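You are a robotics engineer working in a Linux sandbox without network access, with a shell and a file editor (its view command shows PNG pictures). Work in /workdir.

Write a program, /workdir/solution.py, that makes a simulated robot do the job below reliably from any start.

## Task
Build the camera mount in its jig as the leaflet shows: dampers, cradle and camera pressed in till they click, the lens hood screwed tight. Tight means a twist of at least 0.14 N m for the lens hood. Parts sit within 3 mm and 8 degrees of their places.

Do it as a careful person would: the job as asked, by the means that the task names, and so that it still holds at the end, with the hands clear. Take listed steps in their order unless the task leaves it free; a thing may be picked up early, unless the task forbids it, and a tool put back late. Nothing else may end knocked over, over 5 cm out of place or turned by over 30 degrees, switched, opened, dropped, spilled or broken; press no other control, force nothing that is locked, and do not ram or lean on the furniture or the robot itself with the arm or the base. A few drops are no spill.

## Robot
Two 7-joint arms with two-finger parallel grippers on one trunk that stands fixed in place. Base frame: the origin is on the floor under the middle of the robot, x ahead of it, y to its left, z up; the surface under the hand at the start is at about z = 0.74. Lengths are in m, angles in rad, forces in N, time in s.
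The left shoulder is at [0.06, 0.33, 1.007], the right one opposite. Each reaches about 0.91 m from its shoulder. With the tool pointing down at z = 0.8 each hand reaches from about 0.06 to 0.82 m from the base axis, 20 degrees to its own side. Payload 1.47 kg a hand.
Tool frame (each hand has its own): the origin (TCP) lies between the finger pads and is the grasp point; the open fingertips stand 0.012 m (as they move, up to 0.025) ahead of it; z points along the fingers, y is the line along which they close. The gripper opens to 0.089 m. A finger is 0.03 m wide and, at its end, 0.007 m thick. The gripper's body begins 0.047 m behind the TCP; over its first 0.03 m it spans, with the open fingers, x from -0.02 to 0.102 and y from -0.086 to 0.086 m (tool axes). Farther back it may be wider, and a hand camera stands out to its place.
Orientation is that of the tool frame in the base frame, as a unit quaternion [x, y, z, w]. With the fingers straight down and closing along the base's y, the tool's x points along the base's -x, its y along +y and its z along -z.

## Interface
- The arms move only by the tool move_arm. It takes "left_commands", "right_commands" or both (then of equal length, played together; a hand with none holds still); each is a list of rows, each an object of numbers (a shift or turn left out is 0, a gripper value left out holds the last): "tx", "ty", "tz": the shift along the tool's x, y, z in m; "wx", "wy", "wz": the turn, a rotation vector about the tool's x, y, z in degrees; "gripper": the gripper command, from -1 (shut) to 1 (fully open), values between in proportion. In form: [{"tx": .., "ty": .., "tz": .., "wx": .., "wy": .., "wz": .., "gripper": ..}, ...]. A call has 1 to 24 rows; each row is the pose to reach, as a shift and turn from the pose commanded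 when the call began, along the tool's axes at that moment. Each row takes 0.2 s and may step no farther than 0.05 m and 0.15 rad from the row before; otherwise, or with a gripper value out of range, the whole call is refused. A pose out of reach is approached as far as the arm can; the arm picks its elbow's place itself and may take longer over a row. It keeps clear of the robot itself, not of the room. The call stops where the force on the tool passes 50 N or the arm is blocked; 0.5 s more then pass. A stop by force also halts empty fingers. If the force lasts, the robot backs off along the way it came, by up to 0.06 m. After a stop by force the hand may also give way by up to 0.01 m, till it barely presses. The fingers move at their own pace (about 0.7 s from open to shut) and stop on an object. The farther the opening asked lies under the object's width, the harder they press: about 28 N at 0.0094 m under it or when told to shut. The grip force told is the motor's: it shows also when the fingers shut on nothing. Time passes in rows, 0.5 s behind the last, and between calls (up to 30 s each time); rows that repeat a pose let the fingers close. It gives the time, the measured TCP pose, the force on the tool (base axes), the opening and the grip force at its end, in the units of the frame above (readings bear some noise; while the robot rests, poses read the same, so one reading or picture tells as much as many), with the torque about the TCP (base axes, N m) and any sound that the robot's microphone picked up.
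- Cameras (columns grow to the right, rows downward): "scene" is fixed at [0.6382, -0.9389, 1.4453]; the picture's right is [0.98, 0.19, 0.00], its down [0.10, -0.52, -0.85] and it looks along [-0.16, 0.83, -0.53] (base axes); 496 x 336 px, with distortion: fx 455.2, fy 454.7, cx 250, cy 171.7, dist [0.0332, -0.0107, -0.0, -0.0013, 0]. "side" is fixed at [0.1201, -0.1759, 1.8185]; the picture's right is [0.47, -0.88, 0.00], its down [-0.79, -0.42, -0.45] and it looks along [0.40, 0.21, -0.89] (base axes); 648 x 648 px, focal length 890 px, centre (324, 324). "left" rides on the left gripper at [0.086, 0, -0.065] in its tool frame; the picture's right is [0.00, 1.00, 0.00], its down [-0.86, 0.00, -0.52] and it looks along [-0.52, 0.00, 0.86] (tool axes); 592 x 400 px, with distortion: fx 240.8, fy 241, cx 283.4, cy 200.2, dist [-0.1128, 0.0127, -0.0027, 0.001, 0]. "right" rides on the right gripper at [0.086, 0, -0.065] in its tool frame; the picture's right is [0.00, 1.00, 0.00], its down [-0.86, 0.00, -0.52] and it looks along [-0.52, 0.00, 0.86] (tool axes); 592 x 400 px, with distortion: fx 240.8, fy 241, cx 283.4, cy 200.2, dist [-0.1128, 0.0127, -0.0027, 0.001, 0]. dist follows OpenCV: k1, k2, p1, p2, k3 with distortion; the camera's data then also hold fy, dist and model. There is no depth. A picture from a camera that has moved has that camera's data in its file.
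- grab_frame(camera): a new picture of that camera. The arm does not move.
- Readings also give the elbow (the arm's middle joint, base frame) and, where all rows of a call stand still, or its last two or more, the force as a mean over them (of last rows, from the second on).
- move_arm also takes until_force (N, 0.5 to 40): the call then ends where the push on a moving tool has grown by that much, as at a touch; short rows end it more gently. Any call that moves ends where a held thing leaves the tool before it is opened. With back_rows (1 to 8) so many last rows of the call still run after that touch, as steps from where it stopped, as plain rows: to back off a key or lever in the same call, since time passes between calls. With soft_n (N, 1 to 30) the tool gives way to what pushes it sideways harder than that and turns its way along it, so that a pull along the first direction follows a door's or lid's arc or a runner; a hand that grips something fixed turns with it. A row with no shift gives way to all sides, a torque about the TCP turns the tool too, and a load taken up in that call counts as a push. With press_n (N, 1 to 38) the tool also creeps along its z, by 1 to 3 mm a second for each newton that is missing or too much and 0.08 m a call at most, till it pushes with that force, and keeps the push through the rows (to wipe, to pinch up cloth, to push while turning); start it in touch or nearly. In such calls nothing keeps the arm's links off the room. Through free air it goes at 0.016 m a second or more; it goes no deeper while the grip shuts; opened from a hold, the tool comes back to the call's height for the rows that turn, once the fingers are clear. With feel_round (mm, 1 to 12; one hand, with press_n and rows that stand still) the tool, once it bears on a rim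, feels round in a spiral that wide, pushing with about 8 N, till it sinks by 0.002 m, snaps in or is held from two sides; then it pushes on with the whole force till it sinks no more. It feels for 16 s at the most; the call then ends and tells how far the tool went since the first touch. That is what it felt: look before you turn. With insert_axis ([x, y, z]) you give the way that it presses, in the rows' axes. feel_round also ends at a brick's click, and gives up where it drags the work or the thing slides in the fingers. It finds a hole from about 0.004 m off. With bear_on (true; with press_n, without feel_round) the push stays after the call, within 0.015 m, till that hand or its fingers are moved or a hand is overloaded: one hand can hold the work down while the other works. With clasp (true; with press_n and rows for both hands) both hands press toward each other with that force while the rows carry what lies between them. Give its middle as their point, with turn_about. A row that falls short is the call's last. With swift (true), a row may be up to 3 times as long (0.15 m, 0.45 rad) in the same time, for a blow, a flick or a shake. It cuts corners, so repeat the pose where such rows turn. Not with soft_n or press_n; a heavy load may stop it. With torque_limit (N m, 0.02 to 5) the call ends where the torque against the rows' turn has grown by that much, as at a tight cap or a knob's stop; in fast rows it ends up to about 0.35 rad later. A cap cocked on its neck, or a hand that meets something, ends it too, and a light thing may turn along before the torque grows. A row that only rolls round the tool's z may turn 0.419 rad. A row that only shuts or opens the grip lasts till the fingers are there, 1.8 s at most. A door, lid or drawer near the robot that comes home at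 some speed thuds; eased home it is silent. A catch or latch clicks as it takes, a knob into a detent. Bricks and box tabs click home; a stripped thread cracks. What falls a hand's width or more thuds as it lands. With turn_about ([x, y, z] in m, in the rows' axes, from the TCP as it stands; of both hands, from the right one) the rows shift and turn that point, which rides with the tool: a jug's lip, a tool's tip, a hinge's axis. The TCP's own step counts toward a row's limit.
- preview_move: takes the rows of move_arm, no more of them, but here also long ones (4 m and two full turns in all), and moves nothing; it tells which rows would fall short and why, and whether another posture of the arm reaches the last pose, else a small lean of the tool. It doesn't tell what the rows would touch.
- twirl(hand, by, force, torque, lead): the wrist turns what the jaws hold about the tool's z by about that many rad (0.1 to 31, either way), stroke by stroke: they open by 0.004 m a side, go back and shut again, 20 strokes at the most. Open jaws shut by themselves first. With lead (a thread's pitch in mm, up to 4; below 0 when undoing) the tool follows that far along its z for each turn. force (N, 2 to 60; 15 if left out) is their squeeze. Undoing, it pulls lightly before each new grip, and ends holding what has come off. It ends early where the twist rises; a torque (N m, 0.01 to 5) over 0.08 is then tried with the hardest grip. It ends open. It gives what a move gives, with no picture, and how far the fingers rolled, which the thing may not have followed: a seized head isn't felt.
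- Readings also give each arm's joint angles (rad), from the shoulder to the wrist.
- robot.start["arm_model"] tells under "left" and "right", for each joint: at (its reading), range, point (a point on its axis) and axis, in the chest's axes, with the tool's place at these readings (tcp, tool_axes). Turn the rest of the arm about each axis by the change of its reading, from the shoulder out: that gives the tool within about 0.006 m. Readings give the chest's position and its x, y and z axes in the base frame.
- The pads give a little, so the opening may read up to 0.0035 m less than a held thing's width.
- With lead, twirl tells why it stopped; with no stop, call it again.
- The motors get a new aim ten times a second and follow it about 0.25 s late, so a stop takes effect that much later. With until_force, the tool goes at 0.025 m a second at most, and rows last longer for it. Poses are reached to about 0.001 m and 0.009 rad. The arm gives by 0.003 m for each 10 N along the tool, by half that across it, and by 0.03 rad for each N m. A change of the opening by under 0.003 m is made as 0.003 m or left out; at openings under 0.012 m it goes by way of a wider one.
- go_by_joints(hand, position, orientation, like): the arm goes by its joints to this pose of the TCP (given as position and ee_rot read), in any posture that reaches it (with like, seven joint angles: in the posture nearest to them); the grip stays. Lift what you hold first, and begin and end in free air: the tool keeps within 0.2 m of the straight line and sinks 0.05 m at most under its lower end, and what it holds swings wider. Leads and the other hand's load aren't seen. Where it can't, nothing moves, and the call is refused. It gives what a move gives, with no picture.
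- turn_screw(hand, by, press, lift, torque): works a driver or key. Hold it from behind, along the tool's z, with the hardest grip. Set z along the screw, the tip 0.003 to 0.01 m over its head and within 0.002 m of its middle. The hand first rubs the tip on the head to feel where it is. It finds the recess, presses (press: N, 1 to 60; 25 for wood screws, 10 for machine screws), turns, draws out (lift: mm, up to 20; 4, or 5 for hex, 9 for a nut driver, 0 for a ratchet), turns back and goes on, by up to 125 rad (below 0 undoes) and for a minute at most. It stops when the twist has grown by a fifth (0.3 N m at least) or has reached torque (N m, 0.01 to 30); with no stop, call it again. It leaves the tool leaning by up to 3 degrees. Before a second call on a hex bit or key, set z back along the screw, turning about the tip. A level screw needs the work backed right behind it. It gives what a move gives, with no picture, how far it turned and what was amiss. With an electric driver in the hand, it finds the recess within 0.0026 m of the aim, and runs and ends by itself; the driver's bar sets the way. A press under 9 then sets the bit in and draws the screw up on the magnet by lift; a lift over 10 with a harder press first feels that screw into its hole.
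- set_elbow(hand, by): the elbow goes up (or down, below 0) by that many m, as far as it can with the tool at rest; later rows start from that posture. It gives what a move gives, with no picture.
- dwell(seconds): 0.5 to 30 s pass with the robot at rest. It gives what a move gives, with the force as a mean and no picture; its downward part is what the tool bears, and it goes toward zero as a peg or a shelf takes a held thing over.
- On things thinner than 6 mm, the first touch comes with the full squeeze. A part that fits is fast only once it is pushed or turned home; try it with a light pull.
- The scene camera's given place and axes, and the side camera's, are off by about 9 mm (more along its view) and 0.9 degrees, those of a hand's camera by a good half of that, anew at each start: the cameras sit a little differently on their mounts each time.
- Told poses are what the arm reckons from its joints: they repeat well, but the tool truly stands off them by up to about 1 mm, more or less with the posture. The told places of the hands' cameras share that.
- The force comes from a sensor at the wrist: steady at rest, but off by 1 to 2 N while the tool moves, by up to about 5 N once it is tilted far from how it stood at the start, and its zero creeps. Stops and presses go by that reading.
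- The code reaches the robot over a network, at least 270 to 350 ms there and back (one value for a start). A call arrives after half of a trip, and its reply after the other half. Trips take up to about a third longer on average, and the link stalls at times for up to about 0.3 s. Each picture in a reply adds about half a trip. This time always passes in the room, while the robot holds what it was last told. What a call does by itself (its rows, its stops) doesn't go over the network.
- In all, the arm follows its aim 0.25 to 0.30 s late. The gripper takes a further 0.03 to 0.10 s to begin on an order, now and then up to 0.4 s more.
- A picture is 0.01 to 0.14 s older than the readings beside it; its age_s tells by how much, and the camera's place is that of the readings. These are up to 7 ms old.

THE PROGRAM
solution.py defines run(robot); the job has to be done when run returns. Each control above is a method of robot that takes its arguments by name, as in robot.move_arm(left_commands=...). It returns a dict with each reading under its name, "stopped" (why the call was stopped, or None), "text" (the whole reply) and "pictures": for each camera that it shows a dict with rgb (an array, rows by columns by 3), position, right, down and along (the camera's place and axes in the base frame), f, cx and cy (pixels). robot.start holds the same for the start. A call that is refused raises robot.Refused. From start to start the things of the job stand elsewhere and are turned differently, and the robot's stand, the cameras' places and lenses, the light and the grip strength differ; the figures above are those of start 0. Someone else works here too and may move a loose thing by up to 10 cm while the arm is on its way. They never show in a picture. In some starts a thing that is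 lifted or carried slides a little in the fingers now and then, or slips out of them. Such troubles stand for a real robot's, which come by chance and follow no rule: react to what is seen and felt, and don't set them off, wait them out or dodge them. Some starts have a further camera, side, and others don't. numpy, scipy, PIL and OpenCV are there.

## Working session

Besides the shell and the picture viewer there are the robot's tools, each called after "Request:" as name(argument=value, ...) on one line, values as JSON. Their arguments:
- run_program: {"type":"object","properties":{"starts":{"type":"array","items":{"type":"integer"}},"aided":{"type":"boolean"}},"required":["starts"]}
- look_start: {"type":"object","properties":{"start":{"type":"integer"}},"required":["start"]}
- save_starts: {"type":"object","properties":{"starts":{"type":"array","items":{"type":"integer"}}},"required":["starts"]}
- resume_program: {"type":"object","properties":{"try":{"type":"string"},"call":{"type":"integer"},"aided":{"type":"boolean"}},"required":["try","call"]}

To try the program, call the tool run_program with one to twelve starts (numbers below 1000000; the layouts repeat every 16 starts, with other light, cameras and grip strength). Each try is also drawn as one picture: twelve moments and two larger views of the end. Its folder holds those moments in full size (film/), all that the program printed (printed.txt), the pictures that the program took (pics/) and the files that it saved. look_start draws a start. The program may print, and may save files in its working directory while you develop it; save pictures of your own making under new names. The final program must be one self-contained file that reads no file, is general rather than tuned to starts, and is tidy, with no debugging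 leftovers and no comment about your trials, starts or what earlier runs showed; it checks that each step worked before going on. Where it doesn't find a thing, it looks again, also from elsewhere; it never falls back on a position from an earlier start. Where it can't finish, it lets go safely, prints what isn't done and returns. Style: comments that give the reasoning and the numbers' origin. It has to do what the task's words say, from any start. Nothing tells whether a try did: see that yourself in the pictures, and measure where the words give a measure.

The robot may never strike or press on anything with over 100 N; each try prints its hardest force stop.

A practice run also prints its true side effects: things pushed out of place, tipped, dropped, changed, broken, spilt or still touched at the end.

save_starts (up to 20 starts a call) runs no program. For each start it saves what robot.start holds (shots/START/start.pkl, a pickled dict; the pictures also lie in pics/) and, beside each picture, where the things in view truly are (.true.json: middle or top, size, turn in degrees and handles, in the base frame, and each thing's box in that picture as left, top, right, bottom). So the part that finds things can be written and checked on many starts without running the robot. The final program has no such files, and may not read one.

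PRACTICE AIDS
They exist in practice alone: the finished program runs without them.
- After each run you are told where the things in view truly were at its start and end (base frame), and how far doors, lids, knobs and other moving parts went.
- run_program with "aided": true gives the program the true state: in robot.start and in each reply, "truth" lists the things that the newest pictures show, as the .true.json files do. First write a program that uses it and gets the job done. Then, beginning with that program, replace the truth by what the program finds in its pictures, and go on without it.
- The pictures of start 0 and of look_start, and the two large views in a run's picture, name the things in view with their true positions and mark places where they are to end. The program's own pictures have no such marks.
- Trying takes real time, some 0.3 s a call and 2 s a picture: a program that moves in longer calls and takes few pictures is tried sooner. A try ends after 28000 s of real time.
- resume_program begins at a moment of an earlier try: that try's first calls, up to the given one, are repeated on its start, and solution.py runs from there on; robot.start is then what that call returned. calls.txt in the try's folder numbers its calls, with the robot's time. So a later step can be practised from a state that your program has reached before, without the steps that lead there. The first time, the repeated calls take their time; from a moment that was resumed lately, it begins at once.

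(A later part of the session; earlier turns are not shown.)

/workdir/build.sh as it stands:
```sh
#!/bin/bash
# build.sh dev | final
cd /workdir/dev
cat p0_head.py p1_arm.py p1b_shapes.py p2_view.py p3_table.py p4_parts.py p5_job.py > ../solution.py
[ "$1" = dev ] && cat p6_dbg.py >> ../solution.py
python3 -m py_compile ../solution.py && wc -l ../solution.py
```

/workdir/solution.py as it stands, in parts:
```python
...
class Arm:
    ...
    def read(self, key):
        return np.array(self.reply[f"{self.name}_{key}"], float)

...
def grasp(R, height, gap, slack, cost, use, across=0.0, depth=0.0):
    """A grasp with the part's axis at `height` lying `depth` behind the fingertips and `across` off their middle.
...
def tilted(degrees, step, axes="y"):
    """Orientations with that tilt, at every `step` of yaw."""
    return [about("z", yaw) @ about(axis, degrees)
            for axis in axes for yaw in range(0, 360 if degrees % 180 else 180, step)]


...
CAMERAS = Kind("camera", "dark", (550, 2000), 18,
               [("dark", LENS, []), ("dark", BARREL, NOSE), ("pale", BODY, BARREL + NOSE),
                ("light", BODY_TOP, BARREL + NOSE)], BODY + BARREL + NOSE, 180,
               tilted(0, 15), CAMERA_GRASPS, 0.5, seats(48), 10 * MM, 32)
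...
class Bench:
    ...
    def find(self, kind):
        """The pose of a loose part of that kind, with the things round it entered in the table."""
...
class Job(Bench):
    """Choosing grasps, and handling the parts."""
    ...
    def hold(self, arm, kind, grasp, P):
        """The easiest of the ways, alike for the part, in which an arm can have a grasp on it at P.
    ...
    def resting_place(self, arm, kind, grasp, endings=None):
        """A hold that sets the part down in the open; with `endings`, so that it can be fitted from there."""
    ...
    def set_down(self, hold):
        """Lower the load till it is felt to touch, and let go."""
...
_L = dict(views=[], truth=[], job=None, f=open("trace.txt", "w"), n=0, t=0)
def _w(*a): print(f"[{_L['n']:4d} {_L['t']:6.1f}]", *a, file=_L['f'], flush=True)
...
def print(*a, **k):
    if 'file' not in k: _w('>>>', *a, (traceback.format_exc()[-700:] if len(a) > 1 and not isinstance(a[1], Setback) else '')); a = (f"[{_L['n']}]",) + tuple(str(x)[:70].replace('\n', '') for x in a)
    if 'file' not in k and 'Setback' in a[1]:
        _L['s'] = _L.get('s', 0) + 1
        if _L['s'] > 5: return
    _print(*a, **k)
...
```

View /workdir/runs/054_start7014/film.png

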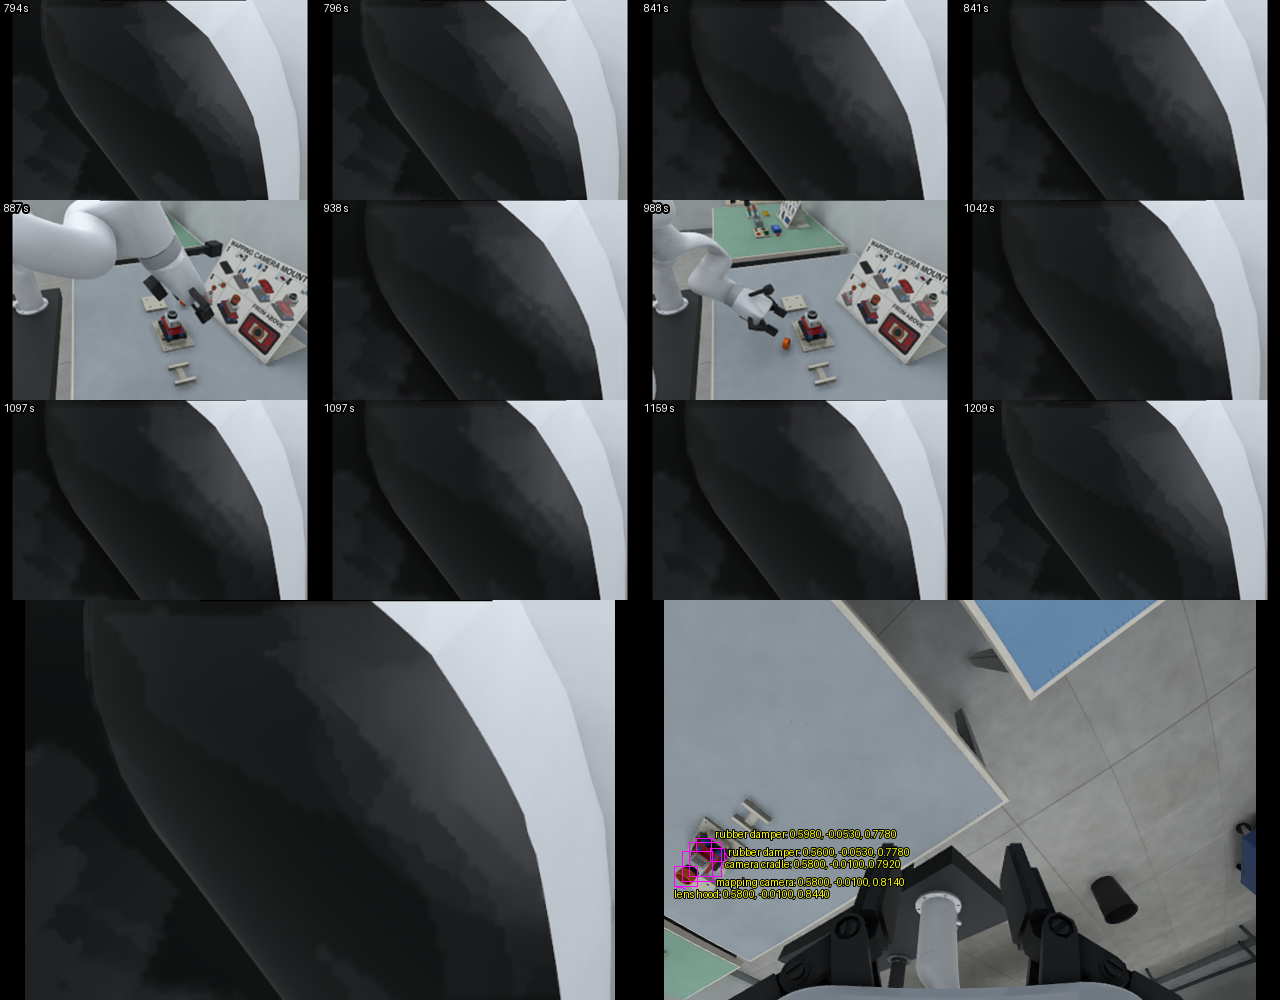

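```bash
cd /workdir && cat tr.sh; ./tr.sh 054_start7014 20 48 all | cut -c1-260; echo ------; ./tr.sh 053_start7005 20 70 all | cut -c1-220
```

```text
#!/bin/bash
# tr.sh RUN FROM TO [all]
awk -v a=$2 -v b=$3 '{n=substr($0,2,4)+0} n>=a&&n<=b' runs/$1/trace.txt | { if [ "$4" = all ]; then cat; else grep -v '   \. '; fi; } | sed 's/<mount//; s/<insert//; s/look_from<//; s/STOP stopped in row/STOP/; s/^\[ *\([0-9]*\) *[0-9.]*\]/\1/; s/  */ /g; s/\[ /[/g' | cut -c1-${W:-175}
20 view 7 survey<_gb
20 STOCK level 740.4 {'damper': [], 'cradle': [], 'camera': [], 'lens hood': [[769.0, 202.0, 770.0]]}
21 . r by_joints<park<use<peek<find<_f<moun p[420.4 -659. 1079.8] F[-0.3 -0.3 -0.5] Tz0.02 g88.7 q3 0.11 q7 -0.04 
22 . l line<travel<peek<find<_f p[711.6 152.8 873.6] F[-0.5 0.2 0. ] Tz0.0 g88.5 q3 0.52 q7 0.34 
23 view 8 peek<find<_f
24 . l line<travel<peek<find<_f p[732.2 270.4 875.4] F[-0.5 -0.1 0.1] Tz0.02 g88.5 q3 0.54 q7 0.13 
25 view 9 peek<find<_f
25 FOUND lens hood at [773.7 200.7 761.9] tilt 90.0 ERR [0.7 -0.3 0.9] truetilt 90
25 PICK left lens hood grasp 45 shift cost 35.4 roll 81 lean 33
26 . l line<travel<close_in<pick<shift p[681.9 270.3 874.5] F[-0.5 -0.2 0. ] Tz0.02 g88.5 q3 0.56 q7 0.15 
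27 . l line<travel<close_in<pick<shift p[714.3 235.2 838.8] F[-0.3 -0.3 0. ] Tz0.03 g88.5 q3 0.53 q7 1.10 
28 . l line<travel<close_in<pick<shift p[765.3 233.4 839.2] F[-0.1 -0.2 0.2] Tz0.03 g88.5 q3 0.48 q7 1.16 
29 . l grip<close_in<pick<shift p[764.8 233.8 839.7] F[-0.5 -0.3 -0.2] Tz0.05 g31.2 q3 0.48 q7 1.15 
30 view 10 sight<close_in<pick<shift
30 fit sight share 0.95 moved [-0.7 -0.2 -0. ] turn [-0. -0. 0.] lens hood at [773. 200.4 761.9] tilt 90.0 ERR [0. -0.6 0.9] truetilt 90
31 . l line<settle<close_in<pick<shift p[764.2 234.6 834.4] F[-0.4 -0.2 0.2] Tz0.04 g31.2 q3 0.48 q7 1.13 
32 . l line<settle<close_in<pick<shift p[764. 233.4 834.1] F[-0.5 -0.1 0.3] Tz0.05 g31.2 q3 0.48 q7 1.15 
33 . l nudge<feel<close_in<pick<shift p[775.6 230.5 781.4] F[-0.4 -0.1 -0.1] Tz0.05 g31.2 q3 0.46 q7 1.12 
34 view 11 sight<close_in<pick<shift
34 fit sight share 0.90 moved [-0.4 -1.5 0. ] turn [0. 0. -0.6] lens hood at [772.6 198.9 761.9] tilt 90.0 ERR [-0.4 -2.1 0.9] truetilt 90
35 . l line<settle<close_in<pick<shift p[775.5 230.4 781.5] F[-0.7 -0.1 -0.2] Tz0.06 g31.2 q3 0.46 q7 1.12 
36 . l grip<seize<pick<shift p[775.7 230.6 781.6] F[-0.5 -0.1 -0.1] Tz0.06 g18.5 q3 0.46 q7 1.12 
36 SETDOWN left lens hood grasp 45 shift cost 32.6 roll -29 lean 47 [470. 0. 760.7]
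37 . l line<travel<set_down<shift p[776.1 230.1 889.6] F[-0.7 -0.2 -0.7] Tz0.05 g18.5 q3 0.45 q7 1.20 
38 . l line<travel<set_down<shift p[676.7 159.2 882.4] F[-0.6 -0.2 0. ] Tz0.03 g0.0 q3 0.53 q7 0.74 STOP 10 (left hand): the held thing left the tool; the commanded pose is no
38 >>> Setback: the left arm was stopped (stopped in row 10 (left hand): the held thing left the tool; the commanded pose is now the measured one) 
39 . l recover p[676.9 159.9 881.8] F[-0.5 -0.2 -0.1] Tz0.02 g0.0 q3 0.53 q7 0.74 
40 . l grip<recover p[676.9 159.9 881.8] F[-0.5 -0.2 -0.2] Tz0.02 g14.0 q3 0.53 q7 0.74 
41 . l line<travel<survey p[533.2 331. 1076.3] F[-0.6 -0.1 -0.3] Tz0.01 g14.0 q3 0.37 q7 0.17 
42 . l grip<survey p[533.3 330.8 1076.7] F[-0.6 0. -0.1] Tz0.0 g88.7 q3 0.37 q7 0.17 
43 view 12 survey
44 . l line<travel<survey p[432.8 305.9 1078. ] F[-0.5 -0.3 0.3] Tz0.02 g88.7 q3 0.32 q7 0.14 
45 view 13 survey
46 . l line<travel<survey p[431.1 109.5 1074.1] F[-0.4 0.1 -0.1] Tz0.0 g88.7 q3 0.76 q7 0.61 
47 view 14 survey
48 . l line<travel<survey p[540.6 85.7 1074.6] F[-0.5 0.4 -0.2] Tz-0.02 g88.7 q3 1.09 q7 0.88 
------
20 view 7 survey<_gb
20 STOCK level 740.1 {'damper': [], 'cradle': [[623.0, 53.0, 796.0]], 'camera': [[599.0, 29.0, 776.0], [751.0, -65.0, 785.0], [747.0, -63.0, 760.0]], 'lens hood': [[519.0, -35
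21 . r by_joints<park<use<peek<find<_f<moun p[421.1 -660. 1079.8] F[0.2 -0.7 0.3] Tz0.0 g88.8 q3 0.15 q7 -0.04 
22 . l line<travel<peek<find<_f p[494.7 323.2 986.1] F[0.2 -0.1 -0.7] Tz0.0 g88.3 q3 0.53 q7 0.01 
23 . l line<travel<peek<find<_f p[563.3 18.8 901.7] F[0.2 0.1 -0.4] Tz0.0 g88.3 q3 0.75 q7 0.39 
24 view 8 peek<find<_f
25 . l line<travel<peek<find<_f p[616.3 127.9 898.1] F[-0.1 -0.1 -0.4] Tz0.01 g88.3 q3 0.72 q7 0.13 
26 view 9 peek<find<_f
26 FOUND cradle at [626.4 55.1 795.1] tilt 47.5 ERR [-0.6 -0.9 -0.9] truetilt 46 yaw 0.3
26 PICK left cradle grasp 31 shift cost 20.6 roll 39 lean 8
27 . l line<travel<close_in<pick<shift p[642.4 21.8 862.9] F[-0.1 0.1 -0.1] Tz0.01 g88.3 q3 0.47 q7 0.83 
28 . l grip<close_in<pick<shift p[642.4 21.8 863.3] F[-0.1 0.1 -0.2] Tz0.0 g14.7 q3 0.47 q7 0.83 
29 view 10 sight<close_in<pick<shift
29 fit sight share 0.92 moved [0.4 0.6 -0. ] turn [-0. -0. 0.6] cradle at [626.8 55.7 795.1] tilt 47.5 ERR [-0.2 -0.3 -0.9] truetilt 46 yaw 0.9
30 . l line<settle<close_in<pick<shift p[642.6 22.7 858. ] F[-0.4 -0.1 -0.2] Tz-0.01 g14.7 q3 0.47 q7 0.84 
31 . l nudge<feel<close_in<pick<shift p[642.2 25.3 822.3] F[-0.1 -0.2 -0.2] Tz0.01 g14.7 q3 0.46 q7 0.84 
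32 view 11 sight<close_in<pick<shift
32 fit sight share 0.89 moved [-0.6 0.5 0. ] turn [0. -0. -0.3] cradle at [626.2 56.2 795.1] tilt 47.5 ERR [-0.8 0.2 -0.9] truetilt 46 yaw 0.6
33 . l line<settle<close_in<pick<shift p[641.7 26.1 822.5] F[0.2 -0.2 -0.4] Tz-0.01 g14.7 q3 0.46 q7 0.84 
34 . l grip<seize<pick<shift p[642. 26.1 822.5] F[0.3 -0.1 -0.1] Tz-0.03 g2.3 q3 0.46 q7 0.83 
34 SETDOWN left cradle grasp 31 shift cost 18.2 roll -39 lean 40 [450. 60. 746.6]
35 . l line<travel<set_down<shift p[640.8 26.2 868.8] F[0.1 -0.6 -0.5] Tz-0.01 g2.3 q3 0.46 q7 0.83 
36 . l line<travel<set_down<shift p[592.3 26.7 977.8] F[0. 0.1 -1.2] Tz0.0 g2.3 q3 0.54 q7 0.87 
37 . l line<travel<set_down<shift p[416.2 67. 952.3] F[0.4 0.5 -0.4] Tz-0.07 g2.3 q3 0.28 q7 -1.65 
38 . l line<travel<set_down<shift p[416.8 67.1 835.4] F[0.4 0.2 -0.2] Tz-0.04 g2.3 q3 0.28 q7 -2.17 
39 . l line<set_down<shift p[416.4 68.3 798.9] F[0.2 -0.2 -0.4] Tz-0.02 g2.3 q3 0.28 q7 -2.35 
40 . l nudge<feel<set_down<shift p[416. 67.3 774.5] F[0.3 -0.2 0.1] Tz-0.05 g2.1 q3 0.28 q7 -2.49 STOP 21 (left hand): the force on the tool changed by as much as was asked; t
41 . l grip<let_go<set_down<shift p[416. 68.3 774.2] F[0.4 -0.1 0.2] Tz-0.05 g14.7 q3 0.28 q7 -2.49 
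42 . l line<travel<peek<find<_f p[415.4 68.2 831. ] F[0.4 0. 0.1] Tz-0.04 g14.7 q3 0.28 q7 -2.18 
43 . l line<travel<peek<find<_f p[416.8 68.9 948.4] F[0.5 -0.5 0. ] Tz-0.05 g14.7 q3 0.26 q7 -1.65 
44 . l line<travel<peek<find<_f p[387. 35.4 947.8] F[0. 0. -0.4] Tz0.0 g14.7 q3 0.87 q7 -0.13 
45 . l line<travel<peek<find<_f p[385.7 35.1 853.7] F[0. -0.3 -0.1] Tz0.01 g14.7 q3 1.05 q7 0.08 
46 . l grip<peek<find<_f p[385.8 35.6 853.4] F[0.3 -0.3 -0.1] Tz0.0 g88.8 q3 1.05 q7 0.08 
47 view 12 peek<find<_f
48 . l line<travel<peek<find<_f p[454.9 135.7 849.8] F[0.1 0. -0.4] Tz0.0 g88.8 q3 0.84 q7 -0.27 
49 view 13 peek<find<_f
49 FOUND cradle at [449.2 59.5 747.8] tilt 0.0 ERR [0.2 -1.5 0.8] truetilt 0 yaw 0.5
50 . l line<travel<peek<inspect p[572.4 8.1 878.7] F[-0.2 0.1 -0.5] Tz0.0 g88.8 q3 0.69 q7 0.42 
51 view 14 peek<inspect
52 . l line<travel<peek<inspect p[625.4 114.3 876.6] F[0.1 -0.4 -0.5] Tz0.0 g88.8 q3 0.70 q7 0.17 
53 view 15 peek<inspect
53 fit remeasure share 0.79 moved [-2.2 -0.7 -0.9] turn [-0. -0. 0.4] plate at [629.3 39.5 765.6] tilt 0.0 ERR [-0.7 -0.5 -0.4] truetilt 0 yaw 0.7
53 PICK left cradle grasp 0 fit cost 4.6 roll 50 lean 0
54 . l line<travel<close_in<pick p[449.1 60.5 828. ] F[0.1 -0.3 -0.7] Tz0.0 g88.8 q3 0.65 q7 1.05 
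55 . l grip<close_in<pick p[448.8 59.8 827.9] F[0.1 -0.4 -0.4] Tz0.01 g58.0 q3 0.65 q7 1.06 
56 view 16 sight<close_in<pick
56 fit sight share 1.00 moved [1.1 0.1 -0. ] turn [0. -0. 0.2] cradle at [450.3 59.5 747.8] tilt 0.0 ERR [1.3 -1.5 0.8] truetilt 0 yaw 0.7
57 . l line<settle<close_in<pick p[450.3 59.8 823.3] F[0.2 -0.1 -0.3] Tz0.0 g58.0 q3 0.64 q7 1.07 
58 . l nudge<feel<close_in<pick p[450. 59.9 769.3] F[-0. -0.2 -0.3] Tz0.0 g58.0 q3 0.59 q7 1.18 
59 view 17 sight<close_in<pick
59 fit sight share 0.95 moved [-0.3 0.7 -0. ] turn [0. -0. -0.] cradle at [450. 60.2 747.8] tilt 0.0 ERR [1. -0.8 0.8] truetilt 0 yaw 0.7
60 . l grip<seize<pick p[450. 59.8 769.5] F[-0.1 0. -0.2] Tz0.0 g45.3 q3 0.59 q7 1.17 
60 INSERT
61 . l line<travel p[450.1 60. 830.3] F[0. -0.2 -0.9] Tz0.0 g45.3 q3 0.68 q7 1.06 
62 . l line<travel p[628.7 39.6 856.5] F[-0.2 -0.6 -0.9] Tz0.01 g45.3 q3 0.81 q7 -0.75 
63 view 18 see_load
63 fit see_load share 1.00 moved [0.2 1.2 -0.7] turn [-0.2 0. 0.1] cradle at [629.5 41.2 834.2] tilt 0.2 ERR [-0.5 0.2 0.2] truetilt 0 yaw 0.1
64 . l line p[629.3 38.2 831.3] F[0.3 -0.2 -0.8] Tz0.0 g45.3 q3 0.78 q7 -0.75 
65 view 19 see_load
65 fit see_load share 0.96 moved [-0. 0.1 -0.1] turn [0.3 0.1 0. ] cradle at [629.4 39.7 809.2] tilt 0.1 ERR [-0.6 0.7 0.2] truetilt 0 yaw 0.6
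65 fit drift share 0.95 moved [-0.2 0.8 0. ] turn [-0. 0. -0.] plate at [629.1 40.3 765.6] tilt 0.0 ERR [-0.9 0.3 -0.4] truetilt 0 yaw 0.7
66 . l line<settle p[629.1 38.9 832.6] F[0. -0.1 -0.8] Tz0.01 g45.3 q3 0.78 q7 -0.74 
67 . l line<settle p[629. 38.7 831.1] F[0.1 -0.3 -0.8] Tz0.0 g45.3 q3 0.78 q7 -0.75 
68 . l nudge<feel p[629. 38.8 816. ] F[0.2 -0.3 0. ] Tz0.0 g45.3 q3 0.77 q7 -0.74 STOP 15 (left hand): the force on the tool changed by as much as was asked; the commanded pos
68 CONTACT cradle [-0.1 0.7 2.2]
69 . l nudge<press p[629.4 38.7 815.9] F[-0.8 0.2 4.2] Tz0.02 g45.3 q3 0.77 q7 -0.74 
70 . l nudge<press p[629.4 38.6 815.8] F[-0.2 0.2 7.8] Tz0.0 g45.3 q3 0.77 q7 -0.74 
```

```bash
cd /workdir && cat dev/probe7.py dev/probe_lib.py; cat dev/mc.py; cat dev/p6_dbg.py | head -80
```

```text
# DEV ONLY: lay the camera and the hood on their sides, at a random yaw, before they are fitted
_done = set()
_mount = Job.mount
def _lay(self, kind):
    if kind.fallen and kind.name not in _done:
        _done.add(kind.name)
        rng = np.random.default_rng(int(self.arms['left'].robot.start['pictures']['left']['rgb'].sum()))
        P = self.find(kind)
        steep = [g for g in kind.grasps if g.use == 'shift']
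        for pick in sorted(filter(None, [self.hold(a, kind, g, P) for a in self.arms.values() for g in steep]), key=lambda h: h.cost):
            place = self.resting_place(pick.arm, kind.fallen, pick.grasp)
            if place:
                self.pick(pick); self.set_down(place); _w('LAID', kind.name)
                P = self.find(kind)
                for _ in range(10):
                    R = about('z', rng.uniform(0, 360)) @ P[:3, :3]
                    if self.shift(replace(kind.fallen, rests=[R]), P):
                        _w('TURNED', R[:, 2]); break
                self.leads = None
                return
    _mount(self, kind)
Job.mount = _lay
import numpy as np, pickle, time
from scipy.spatial.transform import Rotation as Rot
def down(yaw=0,pitch=0):
    """tool down; yaw deg about base z; pitch about tool y"""
    return Rot.from_euler('z',yaw,degrees=True).as_matrix()@np.diag([-1.,1,-1])@Rot.from_euler('y',pitch,degrees=True).as_matrix()
class H:
    def __init__(s,robot):
        s.r=robot; s.last=robot.start; s.log=[]
    def pose(s,h):
        return np.array(s.last[h+'_position']),Rot.from_quat(s.last[h+'_ee_rot']).as_matrix()
    def show(s,h,tag=''):
        L=s.last
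        print(tag,'t',L['time_s'],L[h+'_position'],L[h+'_ee_rot'],'F',L[h+'_wrist_force'],'T',L[h+'_torque'],'gap',L[h+'_finger_gap'],L[h+'_grip_force'],'stop',(L['stopped'] or '')[18:90],{k:v for k,v in L.items() if not k.startswith(('left','right','chest','time_s','stopped','text','pictures','truth','stops so'))},L.get(h+'_mean force'))
    def call(s,h,rows,**k):
        s.last=s.r.move_arm(**{h+'_commands':rows},**k); return s.last
    def go(s,h,p,R=None,g=None,step=0.04,**k):
        for it in range(4):
            p0,R0=s.pose(h)
            if R is None:R=R0
            d=R0.T@(np.array(p)-p0); w=Rot.from_matrix(R0.T@R).as_rotvec()
            n=int(max(1,np.ceil(np.linalg.norm(d)/step),np.ceil(np.linalg.norm(w)/0.14)))
            rows=[]
            for i in range(1,min(n,24)+1):
                a=i/n; r=dict(zip(('tx','ty','tz','wx','wy','wz'),map(float,list(d*a)+list(np.degrees(w*a)))))
                if g is not None:r['gripper']=g
                rows.append(r)
            s.call(h,rows,**k)
            if n<=24 or s.last['stopped']:break
        return s.last
    def grip(s,h,gap):
        g=-1 if gap<=0 else min(1,gap/0.0888*2-1)
        return s.call(h,[{'gripper':g}])
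    def pic(s,cam,tag=''):
        r=s.r.grab_frame(camera=cam)
        s.log.append(dict(tag=tag,cam=cam,pic=r['pictures'][cam],state={k:v for k,v in s.last.items() if k not in('pictures',)},truth=r.get('truth')))
        return r
    def save(s):
        pickle.dump(s.log,open('log.pkl','wb'))
    def truth(s,name=None):
        T=s.r.grab_frame(camera='scene')['truth']
        for t in T:
            if name is None or name in t['name']: print('   ',{k:v for k,v in t.items() if k not in('box','size')})
def fine(s,h,p,R,g=None):
    s.go(h,p,R,g); s.last=s.r.dwell(seconds=0.5)
    s.go(h,p,R); s.last=s.r.dwell(seconds=0.5)
def steps(s,h,d,n,fmax=30):
    for i in range(n):
        p0,R0=s.pose(h); t=R0.T@np.array(d)
        row=dict(tx=t[0],ty=t[1],tz=t[2])
        s.call(h,[row,row,row]); s.show(h,'  step')
        if s.last['stopped'] or abs(s.last[h+'_wrist_force'][2])>fmax:break
# coverage of fallen poses: mc.py KIND FROM TO
import sys
args=sys.argv[1:]; sys.argv=sys.argv[:1]
from plansim import *
KN={k.name.split()[-1]:k for k in KINDS}
def case(kind,seed):
    layout(seed); r=np.random.default_rng(seed+999); rb=FakeRobot(seed%16); rb.Refused=KeyError; j=Sim(rb)
    n={DAMPERS:r.integers(4),CRADLES:4,CAMERAS:5,HOODS:6}[kind]
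    j.leaflet,j.plate=W['leaflet'],W['plate']; j.jig=j.plate; j.fitted=[(k,s) for k in KINDS for s in k.seats][:n]
    order=sorted(W['parts'],key=lambda p:KINDS.index(p[0])); me=order[n]; W['parts']=order[n+1:]
    j.table.top=(GRID[...,0]>0.3)
    j.update_table(0); remap(j); occ=j.table.heights>3; j.update_table()
    def free(P): return not occ[paint(np.zeros_like(j.table.loose),foot(moved(P,kind.solid)),1)>0].any()
    for _ in range(200):
        s=r.random(); spot=me[1][:2,3]*(1-s)+j.plate[:2,3]*s+r.normal(0,.015,2)
        R0={DAMPERS:[about('y',90)],CRADLES:[np.eye(3),UPTURNED],CAMERAS:[np.eye(3),about('x',90),about('x',90),about('y',90),about('y',133),UPTURNED],HOODS:[about('y',90)]}[kind]
        R=about('z',r.uniform(0,360))@R0[r.integers(len(R0))]
        if free(on_table(kind,spot,R,.74)): break
    way=np.cross(R[:,2],UP)[:2]*r.choice([1,-1]) if kind is HOODS else about('z',r.uniform(0,360))[:2,0]
    touch=False
    for _ in range(int(r.exponential({DAMPERS:40,CRADLES:15,CAMERAS:25,HOODS:90}[kind]))):
        if not free(on_table(kind,spot+way*MM,R,.74)): touch=True; break
        spot=spot+way*MM
    P=on_table(kind,spot,R,.74)
    if spot[0]<.31 or abs(spot[1])>.54: return j,P,touch,'off'
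    if not any(j.hold(a,kind,g,P) for g in kind.grasps for a in j.arms.values()):
        j.close_in=lambda h:None; j.leads={DAMPERS:[P[:3,3]]}
        ns['Arm'].nudge=lambda *a,**k:None
        return j,P,touch,'drag' if kind is DAMPERS and j.drag(P) else 'NONE'
    return j,P,touch,'ok' if any(j.hold(a,kind,g,P) for g in kind.grasps if g.cost<20 for a in j.arms.values()) else 'new'
if __name__=='__main__':
    from collections import Counter
    kind=KN[args[0]]; C=Counter()
    for seed in range(int(args[1]),int(args[2])):
        j,P,touch,res=case(kind,seed); C[res]+=1
        if res=='NONE':
            L=inv(j.leaflet)@P; print(seed,'at',P[:2,3]*1e3,'plate',(P-j.plate)[:2,3]*1e3,'leaflet',L[:2,3]*1e3,'axis',L[:3,2]*100,'touch',touch)
    print(kind.name,dict(C))


# ================================================================ DEV ONLY: logging by wrapping
import pickle, sys, time, traceback
np.set_printoptions(suppress=True, precision=1, linewidth=200)
_L = dict(views=[], truth=[], job=None, f=open("trace.txt", "w"), n=0, t=0)
def _w(*a): print(f"[{_L['n']:4d} {_L['t']:6.1f}]", *a, file=_L['f'], flush=True)
_TN = {"damper": "rubber damper", "cradle": "camera cradle", "camera": "mapping camera", "lens hood": "lens hood", "plate": "hanger plate"}
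def _err(name, P):
    T = [t for t in _L['truth'] or [] if t['name'] == _TN[name]]
    s = f"{name} at {np.round(P[:3,3]*1e3,1)} tilt {angle(P[:3,2],UP):.1f}"
    if not T: return s
    t = min(T, key=lambda t: np.linalg.norm(np.array(t['centre']) - P[:3, 3]))
    e = (P[:3, 3] - t['centre'] - (UP * .002 if name == 'plate' else 0)) * 1e3
    y = wrap(np.degrees(np.arctan2(P[1, 0], P[0, 0])) - t['yaw'], 180)
    return s + f" ERR {e} truetilt {t['tilt']}" + (f" yaw {y:.1f}" if name in ('cradle', 'camera', 'plate') else '')
def _wrap(cls, name, after=None, before=None):
    old = getattr(cls, name)
    def new(self, *a, **k):
        if before: before(self, *a, **k)
        r = old(self, *a, **k)
        if after: after(self, r, *a, **k)
        return r
    setattr(cls, name, new)
def _called(self, r, control, **k):
    _L['n'] += 1; _L['t'] = self.reply['time_s']
    who = '<'.join(f.name for f in traceback.extract_stack()[-3::-1] if f.name not in ('new', 'rows', 'run', '<module>', '_run', 'advance', 'attempt', '_run_code', '_run_module_as_main'))[:46]
    ex = {k: v for k, v in self.reply.items() if k in ('heard', 'fingers rolled', 'strokes') or 'short' in k}
    _w(f"   . {self.name[0]} {who} p{np.round(self.tool[:3,3]*1e3,1)} F{self.force} Tz{self.read('torque')[2]} g{self.gap*1e3:.1f} q3 {self.joints[2]:.2f} q7 {self.joints[6]:.2f}", ex or '', ('STOP ' + r[:110]) if r else '')
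_wrap(Arm, 'call', _called)
def _look(self):
    r = self.robot.grab_frame(camera=self.name); _L['n'] += 1
    pic = r["pictures"][self.name]; _L['truth'] = r.get('truth')
    tag = '<'.join(f.name for f in traceback.extract_stack()[-2::-1] if f.name not in ('new', 'run', '<module>', '_run', 'advance', 'attempt', '_run_code', '_run_module_as_main'))[:60]
    tool = camera_pose(pic) @ inv(self.told_mount); p = dict(pic); p['rgb'] = cv2.imencode('.png', pic['rgb'])[1]
    _L['views'].append(dict(tag=tag, cam=self.name, pic=p, tool=tool, gap=self.gap, truth=_L['truth'], mount=self.mount, plate=_L['job'].plate,
                            load=self.load and (self.load.kind.name, self.load.place)))
    _w(f"   view {len(_L['views'])-1} {tag}")
    return View(pic, self, tool)
Arm.look = _look
_fit = fit
def fit(layers, views, T, *a, **k):
    P, share = _fit(layers, views, T, *a, **k)
    who = traceback.extract_stack()[-2].name
    if who != 'best_fit':
        name = next((kd.name for kd in KINDS if kd.layers[0][1] is layers[0][1]), 'plate')
        _w(f"  fit {who} share {share:.2f} moved {(P[:3,3]-T[:3,3])*1e3} turn {np.degrees(rotvec(P[:3,:3]@T[:3,:3].T))}", _err(name, P) if who != 'get_bearings' else P[:3, 3] * 1e3)
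    return P, share
def _h(h): return h and f"{h.arm.name} {h.kind.name} grasp {h.kind.grasps.index(h.grasp) if h.grasp in h.kind.grasps else '?'} {h.grasp.use} cost {h.cost:.1f} roll {h.arm.roll(h.tool):.0f} lean {angle(h.tool[:3,2],-UP):.0f}"
_wrap(Bench, 'find', lambda s, P, kind: _w('FOUND', _err(kind.name, P)))
_wrap(Bench, 'take_stock', lambda s, r, *v: _w('STOCK level', round(s.table.level * 1e3, 1), {k.name: [np.round(p * 1e3).tolist() for p in l] for k, l in s.leads.items()}))
_wrap(Job, 'pick', before=lambda s, h: _w('PICK', _h(h)))
_wrap(Job, 'set_down', before=lambda s, h: _w('SETDOWN', _h(h), h and h.place[:3, 3] * 1e3))
_wrap(Job, 'hand_over', before=lambda s, a: _w('HANDOVER'))
_wrap(Job, 'insert', before=lambda s, a: _w('INSERT'))
_wrap(Job, 'screw', before=lambda s: _w('SCREW'))
def _depth(s, arm):
    P = arm.tool @ arm.load.place
    return min(((P[:3, 3] - (s.plate @ seat)[:3, 3]) * 1e3 for seat in arm.load.kind.seats), key=np.linalg.norm)
_wrap(Job, 'press', lambda s, r, arm, *u: _w('PRESSED', arm.load.kind.name, arm.clicked, round(r*1e3,1), _depth(s, arm)), lambda s, arm, *u: _w('CONTACT', arm.load.kind.name, _depth(s, arm)))
_print = print
def print(*a, **k):
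    if 'file' not in k: _w('>>>', *a, (traceback.format_exc()[-700:] if len(a) > 1 and not isinstance(a[1], Setback) else '')); a = (f"[{_L['n']}]",) + tuple(str(x)[:70].replace('\n', '') for x in a)
    if 'file' not in k and 'Setback' in a[1]:
        _L['s'] = _L.get('s', 0) + 1
        if _L['s'] > 5: return
    _print(*a, **k)
_wrap(Bench, '__init__', lambda s, r, robot: _L.update(job=s))
_run = run
def run(robot):
    t = time.process_time()
    try: _run(robot)
    except Exception: print(traceback.format_exc()[-900:].replace('\n', ' | ')[-150:]); _w(traceback.format_exc())
    finally:
        j = _L['job']
        pickle.dump(dict(log=_L['views'], things=[], plate=j.plate, leaflet=j.leaflet, level=j.table.level, loose=j.table.loose.astype(np.uint8)), open('log.pkl', 'wb'))
        print(f"sim {_L['t']:.0f} s, cpu {time.process_time()-t:.0f} s, {len(_L['views'])} views")
```

```bash
cd /workdir && cat > dev/probe13.py <<'EOF'

# DEV ONLY: lay the camera on its side, then take it with leaning grasps only, three times; then stand it up
def _lean(self, kind):
    kind = CAMERAS
    rng = np.random.default_rng(int(self.arms['left'].robot.start['pictures']['left']['rgb'].sum()))
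    st = _L.setdefault('st', 0); _L['st'] += 1
    if st > 5: raise KeyboardInterrupt
    P = self.find(kind)
    if P[2, 2] > 0.5:
        if _L.get('leaned', 0) >= 2: raise KeyboardInterrupt
        steep = [g for g in kind.grasps if g.use == 'shift' and g.cost < 20]
        for pick in sorted(filter(None, [self.hold(a, kind, g, P) for a in self.arms.values() for g in steep]), key=lambda h: h.cost):
            place = self.resting_place(pick.arm, kind.fallen, pick.grasp)
            if place:
                self.pick(pick); self.set_down(place); _w('LAID', kind.name)
                return
        raise KeyboardInterrupt
    n = _L['leaned'] = _L.get('leaned', 0) + 1
    lo, hi = ((25, 34), (35, 60), (35, 60), (0, 99), (0, 99), (0, 99))[n - 1]
    only = replace(kind, grasps=[g for g in kind.grasps if lo <= g.cost < hi])
    picks = [self.hold(arm, kind, grasp, P) for arm in self.arms.values() for grasp in only.grasps]
    for pick in sorted(filter(None, picks), key=lambda pick: pick.cost)[:4]:
        place = self.resting_place(pick.arm, kind if n > 2 else replace(kind.fallen, fallen=None), pick.grasp)
        if place:
            _w('LEANING', n, pick.grasp.cost)
            self.pick(pick); self.set_down(place); print('leaned', n, round(pick.grasp.cost))
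            return
    print('none', n)
Job.mount = _lean
_run2 = run
def run(robot):
    try: _run2(robot)
    except KeyboardInterrupt: pass
EOF
./build.sh dev && cat dev/probe13.py >> solution.py && python3 -m py_compile solution.py && echo ok
```

```text
1862 ../solution.py
ok
```

Request:
run_program(starts=[0,1,2,3], aided=true)

```text
start 0: the program ran to its end; ended at 105 s after 50 calls; force stops 0; side effects: none; picture: runs/055_start0/film.png
truly, at the start (base frame, m): rubber damper middle [0.655, 0.236, 0.76], turned 63.0 degrees; rubber damper middle [0.431, 0.067, 0.76], turned 152.0 degrees; rubber damper middle [0.742, 0.134, 0.76], turned 13.0 degrees; rubber damper middle [0.529, 0.206, 0.76], turned 10.0 degrees; camera cradle middle [0.561, -0.197, 0.747], turned -65.0 degrees; mapping camera middle [0.672, -0.07, 0.766], turned 32.0 degrees; lens hood middle [0.463, 0.139, 0.749], turned -135.0 degrees; damper holder middle [0.565, 0.295, 0.747], turned -90.0 degrees; hanger plate middle [0.58, 0.09, 0.764], turned -90.0 degrees; cradle rest middle [0.55, -0.1, 0.747], turned -90.0 degrees
truly, at the end (base frame, m): rubber damper middle [0.655, 0.236, 0.76], turned 63.0 degrees; rubber damper middle [0.431, 0.067, 0.76], turned 152.0 degrees; rubber damper middle [0.742, 0.134, 0.76], turned 13.0 degrees; rubber damper middle [0.529, 0.206, 0.76], turned 10.0 degrees; camera cradle middle [0.561, -0.197, 0.747], turned -65.0 degrees; mapping camera middle [0.672, -0.07, 0.766], turned 32.0 degrees; lens hood middle [0.463, 0.139, 0.749], turned -135.0 degrees; cradle rest middle [0.55, -0.1, 0.747], turned -90.0 degrees; hanger plate middle [0.58, 0.09, 0.764], turned -90.0 degrees; mount leaflet middle [0.874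, 0.148, 0.873], turned -88.0 degrees; damper holder middle [0.565, 0.295, 0.747], turned -90.0 degrees
[50] sim 104 s, cpu 9 s, 20 views

start 1: the program ran to its end; ended at 104 s after 50 calls; force stops 0; side effects: none; picture: runs/055_start1/film.png
truly, at the start (base frame, m): rubber damper middle [0.668, 0.106, 0.76], turned 142.0 degrees; rubber damper middle [0.706, 0.193, 0.76], turned 47.0 degrees; rubber damper middle [0.367, 0.21, 0.76], turned -129.0 degrees; rubber damper middle [0.469, 0.148, 0.76], turned 90.0 degrees; camera cradle middle [0.411, -0.064, 0.747], turned 31.0 degrees; mapping camera middle [0.635, -0.043, 0.766], turned 118.0 degrees; lens hood middle [0.442, 0.082, 0.749], turned -61.0 degrees; damper holder middle [0.565, 0.295, 0.747], turned -90.0 degrees; hanger plate middle [0.58, 0.09, 0.764], turned -90.0 degrees; cradle rest middle [0.55, -0.1, 0.747], turned -90.0 degrees
truly, at the end (base frame, m): rubber damper middle [0.668, 0.106, 0.76], turned 142.0 degrees; rubber damper middle [0.706, 0.193, 0.76], turned 47.0 degrees; rubber damper middle [0.367, 0.21, 0.76], turned -129.0 degrees; rubber damper middle [0.469, 0.148, 0.76], turned 90.0 degrees; camera cradle middle [0.411, -0.064, 0.747], turned 31.0 degrees; mapping camera middle [0.635, -0.043, 0.766], turned 118.0 degrees; lens hood middle [0.442, 0.082, 0.749], turned -61.0 degrees; cradle rest middle [0.55, -0.1, 0.747], turned -90.0 degrees; hanger plate middle [0.58, 0.09, 0.764], turned -90.0 degrees; damper holder middle [0.565, 0.295, 0.747], turned -90.0 degrees; mount leaflet middle [0.875, 0.174, 0.873], turned -102.0 degrees
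[50] sim 103 s, cpu 10 s, 20 views

start 2: the program ran to its end; ended at 112 s after 51 calls; force stops 0; side effects: none; picture: runs/055_start2/film.png
truly, at the start (base frame, m): rubber damper middle [0.716, 0.241, 0.76], turned 75.0 degrees; rubber damper middle [0.724, 0.305, 0.76], turned 10.0 degrees; rubber damper middle [0.457, 0.084, 0.76], turned -9.0 degrees; rubber damper middle [0.703, -0.071, 0.76], turned -146.0 degrees; camera cradle middle [0.617, -0.188, 0.76], turned -148.0 degrees; mapping camera middle [0.843, -0.16, 0.766], turned -70.0 degrees; lens hood middle [0.528, -0.048, 0.749], turned 111.0 degrees; damper holder middle [0.615, 0.245, 0.747], turned -90.0 degrees; cradle rest middle [0.6, -0.15, 0.747], turned -90.0 degrees; hanger plate middle [0.63, 0.04, 0.764], turned -90.0 degrees
truly, at the end (base frame, m): rubber damper middle [0.716, 0.241, 0.76], turned 75.0 degrees; rubber damper middle [0.724, 0.305, 0.76], turned 10.0 degrees; rubber damper middle [0.457, 0.084, 0.76], turned -9.0 degrees; rubber damper middle [0.703, -0.071, 0.76], turned -146.0 degrees; camera cradle middle [0.617, -0.188, 0.76], turned -148.0 degrees; mapping camera middle [0.843, -0.16, 0.766], turned -70.0 degrees; lens hood middle [0.528, -0.048, 0.749], turned 111.0 degrees; cradle rest middle [0.6, -0.15, 0.747], turned -90.0 degrees; hanger plate middle [0.63, 0.04, 0.764], turned -90.0 degrees; mount leaflet middle [0.886, 0.121, 0.873], turned -93.0 degrees; damper holder middle [0.615, 0.245, 0.747], turned -90.0 degrees
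[51] sim 111 s, cpu 9 s, 20 views

start 3: the program ran to its end; ended at 112 s after 50 calls; force stops 0; side effects: none; picture: runs/055_start3/film.png
truly, at the start (base frame, m): rubber damper middle [0.667, 0.042, 0.76], turned -12.0 degrees; rubber damper middle [0.701, -0.109, 0.76], turned 90.0 degrees; rubber damper middle [0.558, 0.197, 0.76], turned 61.0 degrees; rubber damper middle [0.467, -0.041, 0.76], turned -52.0 degrees; camera cradle middle [0.543, -0.256, 0.76], turned -158.0 degrees; mapping camera middle [0.695, -0.176, 0.766], turned 28.0 degrees; lens hood middle [0.676, -0.269, 0.749], turned 30.0 degrees; cradle rest middle [0.565, -0.287, 0.747], turned -85.0 degrees; hanger plate middle [0.58, -0.11, 0.764], turned -90.0 degrees; damper holder middle [0.565, 0.095, 0.747], turned -90.0 degrees
truly, at the end (base frame, m): rubber damper middle [0.667, 0.042, 0.76], turned -12.0 degrees; rubber damper middle [0.701, -0.109, 0.76], turned 90.0 degrees; rubber damper middle [0.558, 0.197, 0.76], turned 61.0 degrees; rubber damper middle [0.467, -0.041, 0.76], turned -52.0 degrees; camera cradle middle [0.543, -0.256, 0.76], turned -158.0 degrees; mapping camera middle [0.695, -0.176, 0.766], turned 28.0 degrees; lens hood middle [0.676, -0.269, 0.749], turned 30.0 degrees; hanger plate middle [0.58, -0.11, 0.764], turned -90.0 degrees; cradle rest middle [0.565, -0.287, 0.747], turned -85.0 degrees; mount leaflet middle [0.875, -0.101, 0.873], turned -94.0 degrees; damper holder middle [0.565, 0.095, 0.747], turned -90.0 degrees
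[50] sim 111 s, cpu 9 s, 20 views
```

```bash
cd /workdir && python3 - <<'EOF'
s=open('dev/probe13.py').read()
s=s.replace("if g.use == 'shift' and g.cost < 20]","if g.use == 'fit' and g.cost > 6]")
s=s.replace("place = self.resting_place(pick.arm, kind.fallen, pick.grasp)","place = self.resting_place(pick.arm, replace(kind.fallen, fallen=None, rests=tilted(90, 20, 'xy')), pick.grasp)")
s=s.replace("else replace(kind.fallen, fallen=None), pick.grasp)","else replace(kind.fallen, fallen=None, rests=tilted(90, 20, 'xy')), pick.grasp)")
open('dev/probe13.py','w').write(s)
EOF
./build.sh dev && cat dev/probe13.py >> solution.py && python3 -m py_compile solution.py && echo ok
```

```text
1862 ../solution.py
ok
```

Request:
run_program(starts=[0,1,3], aided=true)

```text
start 0: the program ran to its end; ended at 146 s after 66 calls; force stops 0; side effects: none; picture: runs/056_start0/film.png
truly, at the start (base frame, m): rubber damper middle [0.655, 0.236, 0.76], turned 63.0 degrees; rubber damper middle [0.431, 0.067, 0.76], turned 152.0 degrees; rubber damper middle [0.742, 0.134, 0.76], turned 13.0 degrees; rubber damper middle [0.529, 0.206, 0.76], turned 10.0 degrees; camera cradle middle [0.561, -0.197, 0.747], turned -65.0 degrees; mapping camera middle [0.672, -0.07, 0.766], turned 32.0 degrees; lens hood middle [0.463, 0.139, 0.749], turned -135.0 degrees; damper holder middle [0.565, 0.295, 0.747], turned -90.0 degrees; hanger plate middle [0.58, 0.09, 0.764], turned -90.0 degrees; cradle rest middle [0.55, -0.1, 0.747], turned -90.0 degrees
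truly, at the end (base frame, m): rubber damper middle [0.655, 0.236, 0.76], turned 63.0 degrees; rubber damper middle [0.431, 0.067, 0.76], turned 152.0 degrees; rubber damper middle [0.742, 0.134, 0.76], turned 13.0 degrees; rubber damper middle [0.529, 0.206, 0.76], turned 10.0 degrees; camera cradle middle [0.561, -0.197, 0.747], turned -65.0 degrees; mapping camera middle [0.451, -0.019, 0.76], turned -180.0 degrees; lens hood middle [0.463, 0.139, 0.749], turned -135.0 degrees; cradle rest middle [0.55, -0.1, 0.747], turned -90.0 degrees; hanger plate middle [0.58, 0.09, 0.764], turned -90.0 degrees; damper holder middle [0.565, 0.295, 0.747], turned -90.0 degrees
[66] s=[array([[1., 0., 0., 0.], |        [0., 1., 0., 0.], |        [0., 0
[66] sim 146 s, cpu 11 s, 22 views

start 1: the program ran to its end; ended at 172 s after 80 calls; force stops 0; side effects: none; picture: runs/056_start1/film.png
truly, at the start (base frame, m): rubber damper middle [0.668, 0.106, 0.76], turned 142.0 degrees; rubber damper middle [0.706, 0.193, 0.76], turned 47.0 degrees; rubber damper middle [0.367, 0.21, 0.76], turned -129.0 degrees; rubber damper middle [0.469, 0.148, 0.76], turned 90.0 degrees; camera cradle middle [0.411, -0.064, 0.747], turned 31.0 degrees; mapping camera middle [0.635, -0.043, 0.766], turned 118.0 degrees; lens hood middle [0.442, 0.082, 0.749], turned -61.0 degrees; damper holder middle [0.565, 0.295, 0.747], turned -90.0 degrees; hanger plate middle [0.58, 0.09, 0.764], turned -90.0 degrees; cradle rest middle [0.55, -0.1, 0.747], turned -90.0 degrees
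truly, at the end (base frame, m): rubber damper middle [0.668, 0.106, 0.76], turned 142.0 degrees; rubber damper middle [0.706, 0.193, 0.76], turned 47.0 degrees; rubber damper middle [0.367, 0.21, 0.76], turned -129.0 degrees; rubber damper middle [0.469, 0.148, 0.76], turned 90.0 degrees; camera cradle middle [0.411, -0.064, 0.747], turned 31.0 degrees; mapping camera middle [0.47, -0.197, 0.769], turned 60.0 degrees; lens hood middle [0.442, 0.082, 0.749], turned -61.0 degrees; cradle rest middle [0.55, -0.1, 0.747], turned -90.0 degrees; hanger plate middle [0.58, 0.09, 0.764], turned -90.0 degrees
[56] Setback: the camera is not where it was
[80] s=[array([[1., 0., 0., 0.], |        [0., 1., 0., 0.], |        [0., 0
[80] sim 172 s, cpu 13 s, 26 views

start 3: the program ran to its end; ended at 110 s after 51 calls; force stops 0; side effects: none; picture: runs/056_start3/film.png
truly, at the start (base frame, m): rubber damper middle [0.667, 0.042, 0.76], turned -12.0 degrees; rubber damper middle [0.701, -0.109, 0.76], turned 90.0 degrees; rubber damper middle [0.558, 0.197, 0.76], turned 61.0 degrees; rubber damper middle [0.467, -0.041, 0.76], turned -52.0 degrees; camera cradle middle [0.543, -0.256, 0.76], turned -158.0 degrees; mapping camera middle [0.695, -0.176, 0.766], turned 28.0 degrees; lens hood middle [0.676, -0.269, 0.749], turned 30.0 degrees; cradle rest middle [0.565, -0.287, 0.747], turned -85.0 degrees; hanger plate middle [0.58, -0.11, 0.764], turned -90.0 degrees; damper holder middle [0.565, 0.095, 0.747], turned -90.0 degrees
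truly, at the end (base frame, m): rubber damper middle [0.667, 0.042, 0.76], turned -12.0 degrees; rubber damper middle [0.701, -0.109, 0.76], turned 90.0 degrees; rubber damper middle [0.558, 0.197, 0.76], turned 61.0 degrees; rubber damper middle [0.467, -0.041, 0.76], turned -52.0 degrees; camera cradle middle [0.543, -0.256, 0.76], turned -158.0 degrees; mapping camera middle [0.695, -0.176, 0.766], turned 28.0 degrees; lens hood middle [0.676, -0.269, 0.749], turned 30.0 degrees; hanger plate middle [0.58, -0.11, 0.764], turned -90.0 degrees; cradle rest middle [0.565, -0.287, 0.747], turned -85.0 degrees; mount leaflet middle [0.875, -0.101, 0.873], turned -94.0 degrees; damper holder middle [0.565, 0.095, 0.747], turned -90.0 degrees
[51] sim 109 s, cpu 10 s, 20 views
```

```bash
cd /workdir && ./tr.sh 056_start1 44 80 | cut -c1-200 | head -30; python3 - <<'EOF'
s=open('dev/probe13.py').read()
s=s.replace("self.pick(pick); self.set_down(place)","place.kind = kind; self.pick(pick); self.set_down(place)")
open('dev/probe13.py','w').write(s)
EOF
./build.sh dev && cat dev/probe13.py >> solution.py && python3 -m py_compile solution.py && echo ok
```

```text
44 view 17 calibrate<get_bearings
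44 fit calibrate share 0.66 moved [-1.2 1.3 4.1] turn [0. 0. 0.1] plate at [579.3 91.7 769.3] tilt 0.0 ERR [-0.7 1.7 3.3] truetilt 0 yaw 0.2
44 fit calibrate share 0.92 moved [0.6 -0.9 -3.8] turn [-0. -0. -0.1] plate at [579.8 90.8 765.5] tilt 0.0 ERR [-0.2 0.8 -0.5] truetilt 0 yaw 0.2
44 fit get_bearings share 0.65 moved [-2.5 -0.4 -0. ] turn [-0. 0. 0.1] [782.5 194.4 739.8]
44 STOCK level 739.9 {'damper': [[669.0, 106.0, 759.0], [468.0, 148.0, 760.0], [706.0, 194.0, 759.0], [366.0, 210.0, 761.0]], 'cradle': [[411.0, -65.0, 743.0]], 'camera': [[63
48 view 18 peek<find<_lean
50 view 19 peek<find<_lean
50 FOUND camera at [635.6 -42.1 766.2] tilt 0.0 ERR [0.6 0.9 0.2] truetilt 0 yaw 0.6
50 PICK right camera grasp 8 fit cost 9.0 roll -87 lean 38
53 view 20 sight<close_in<pick<_lean
53 fit sight share 0.60 moved [0.3 0.4 0. ] turn [-0. -0. 0.1] camera at [635.9 -41.7 766.2] tilt 0.0 ERR [0.9 1.3 0.2] truetilt 0 yaw 0.7
56 view 21 sight<close_in<pick<_lean
56 fit sight share 0.27 moved [0.5 0.8 0. ] turn [-0. -0. -1.1] camera at [636.4 -40.8 766.2] tilt 0.0 ERR [1.4 2.2 0.2] truetilt 0 yaw -0.4
56 >>> Setback: the camera is not where it was 
61 view 22 peek<find<_lean
63 view 23 peek<find<_lean
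63 FOUND camera at [635.9 -42. 766.8] tilt 0.0 ERR [0.9 1. 0.8] truetilt 0 yaw 0.5
63 PICK right camera grasp 8 fit cost 9.0 roll -87 lean 38
66 view 24 sight<close_in<pick<_lean
66 fit sight share 0.61 moved [-0.1 0.2 -0. ] turn [-0. -0. 0.7] camera at [635.8 -41.8 766.8] tilt 0.0 ERR [0.8 1.2 0.8] truetilt 0 yaw 1.3
69 view 25 sight<close_in<pick<_lean
69 fit sight share 0.42 moved [0.4 -0.1 0. ] turn [-0. -0. -0.5] camera at [636.2 -41.9 766.8] tilt 0.0 ERR [1.2 1.1 0.8] truetilt 0 yaw 0.8
72 SETDOWN right camera grasp 8 fit cost 8.5 roll 44 lean 52 [470. -200. 768.7]
80 >>> s=[array([[1., 0., 0., 0.], | [0., 1., 0., 0.], | [0., 0., 1., 0.], | [0., 0., 0., 1.]])], lead_in=0.01, push=32, fallen=None) | 
80 Traceback (most recent call last):
80 >>> sim 172 s, cpu 13 s, 26 views 
1862 ../solution.py
ok
```

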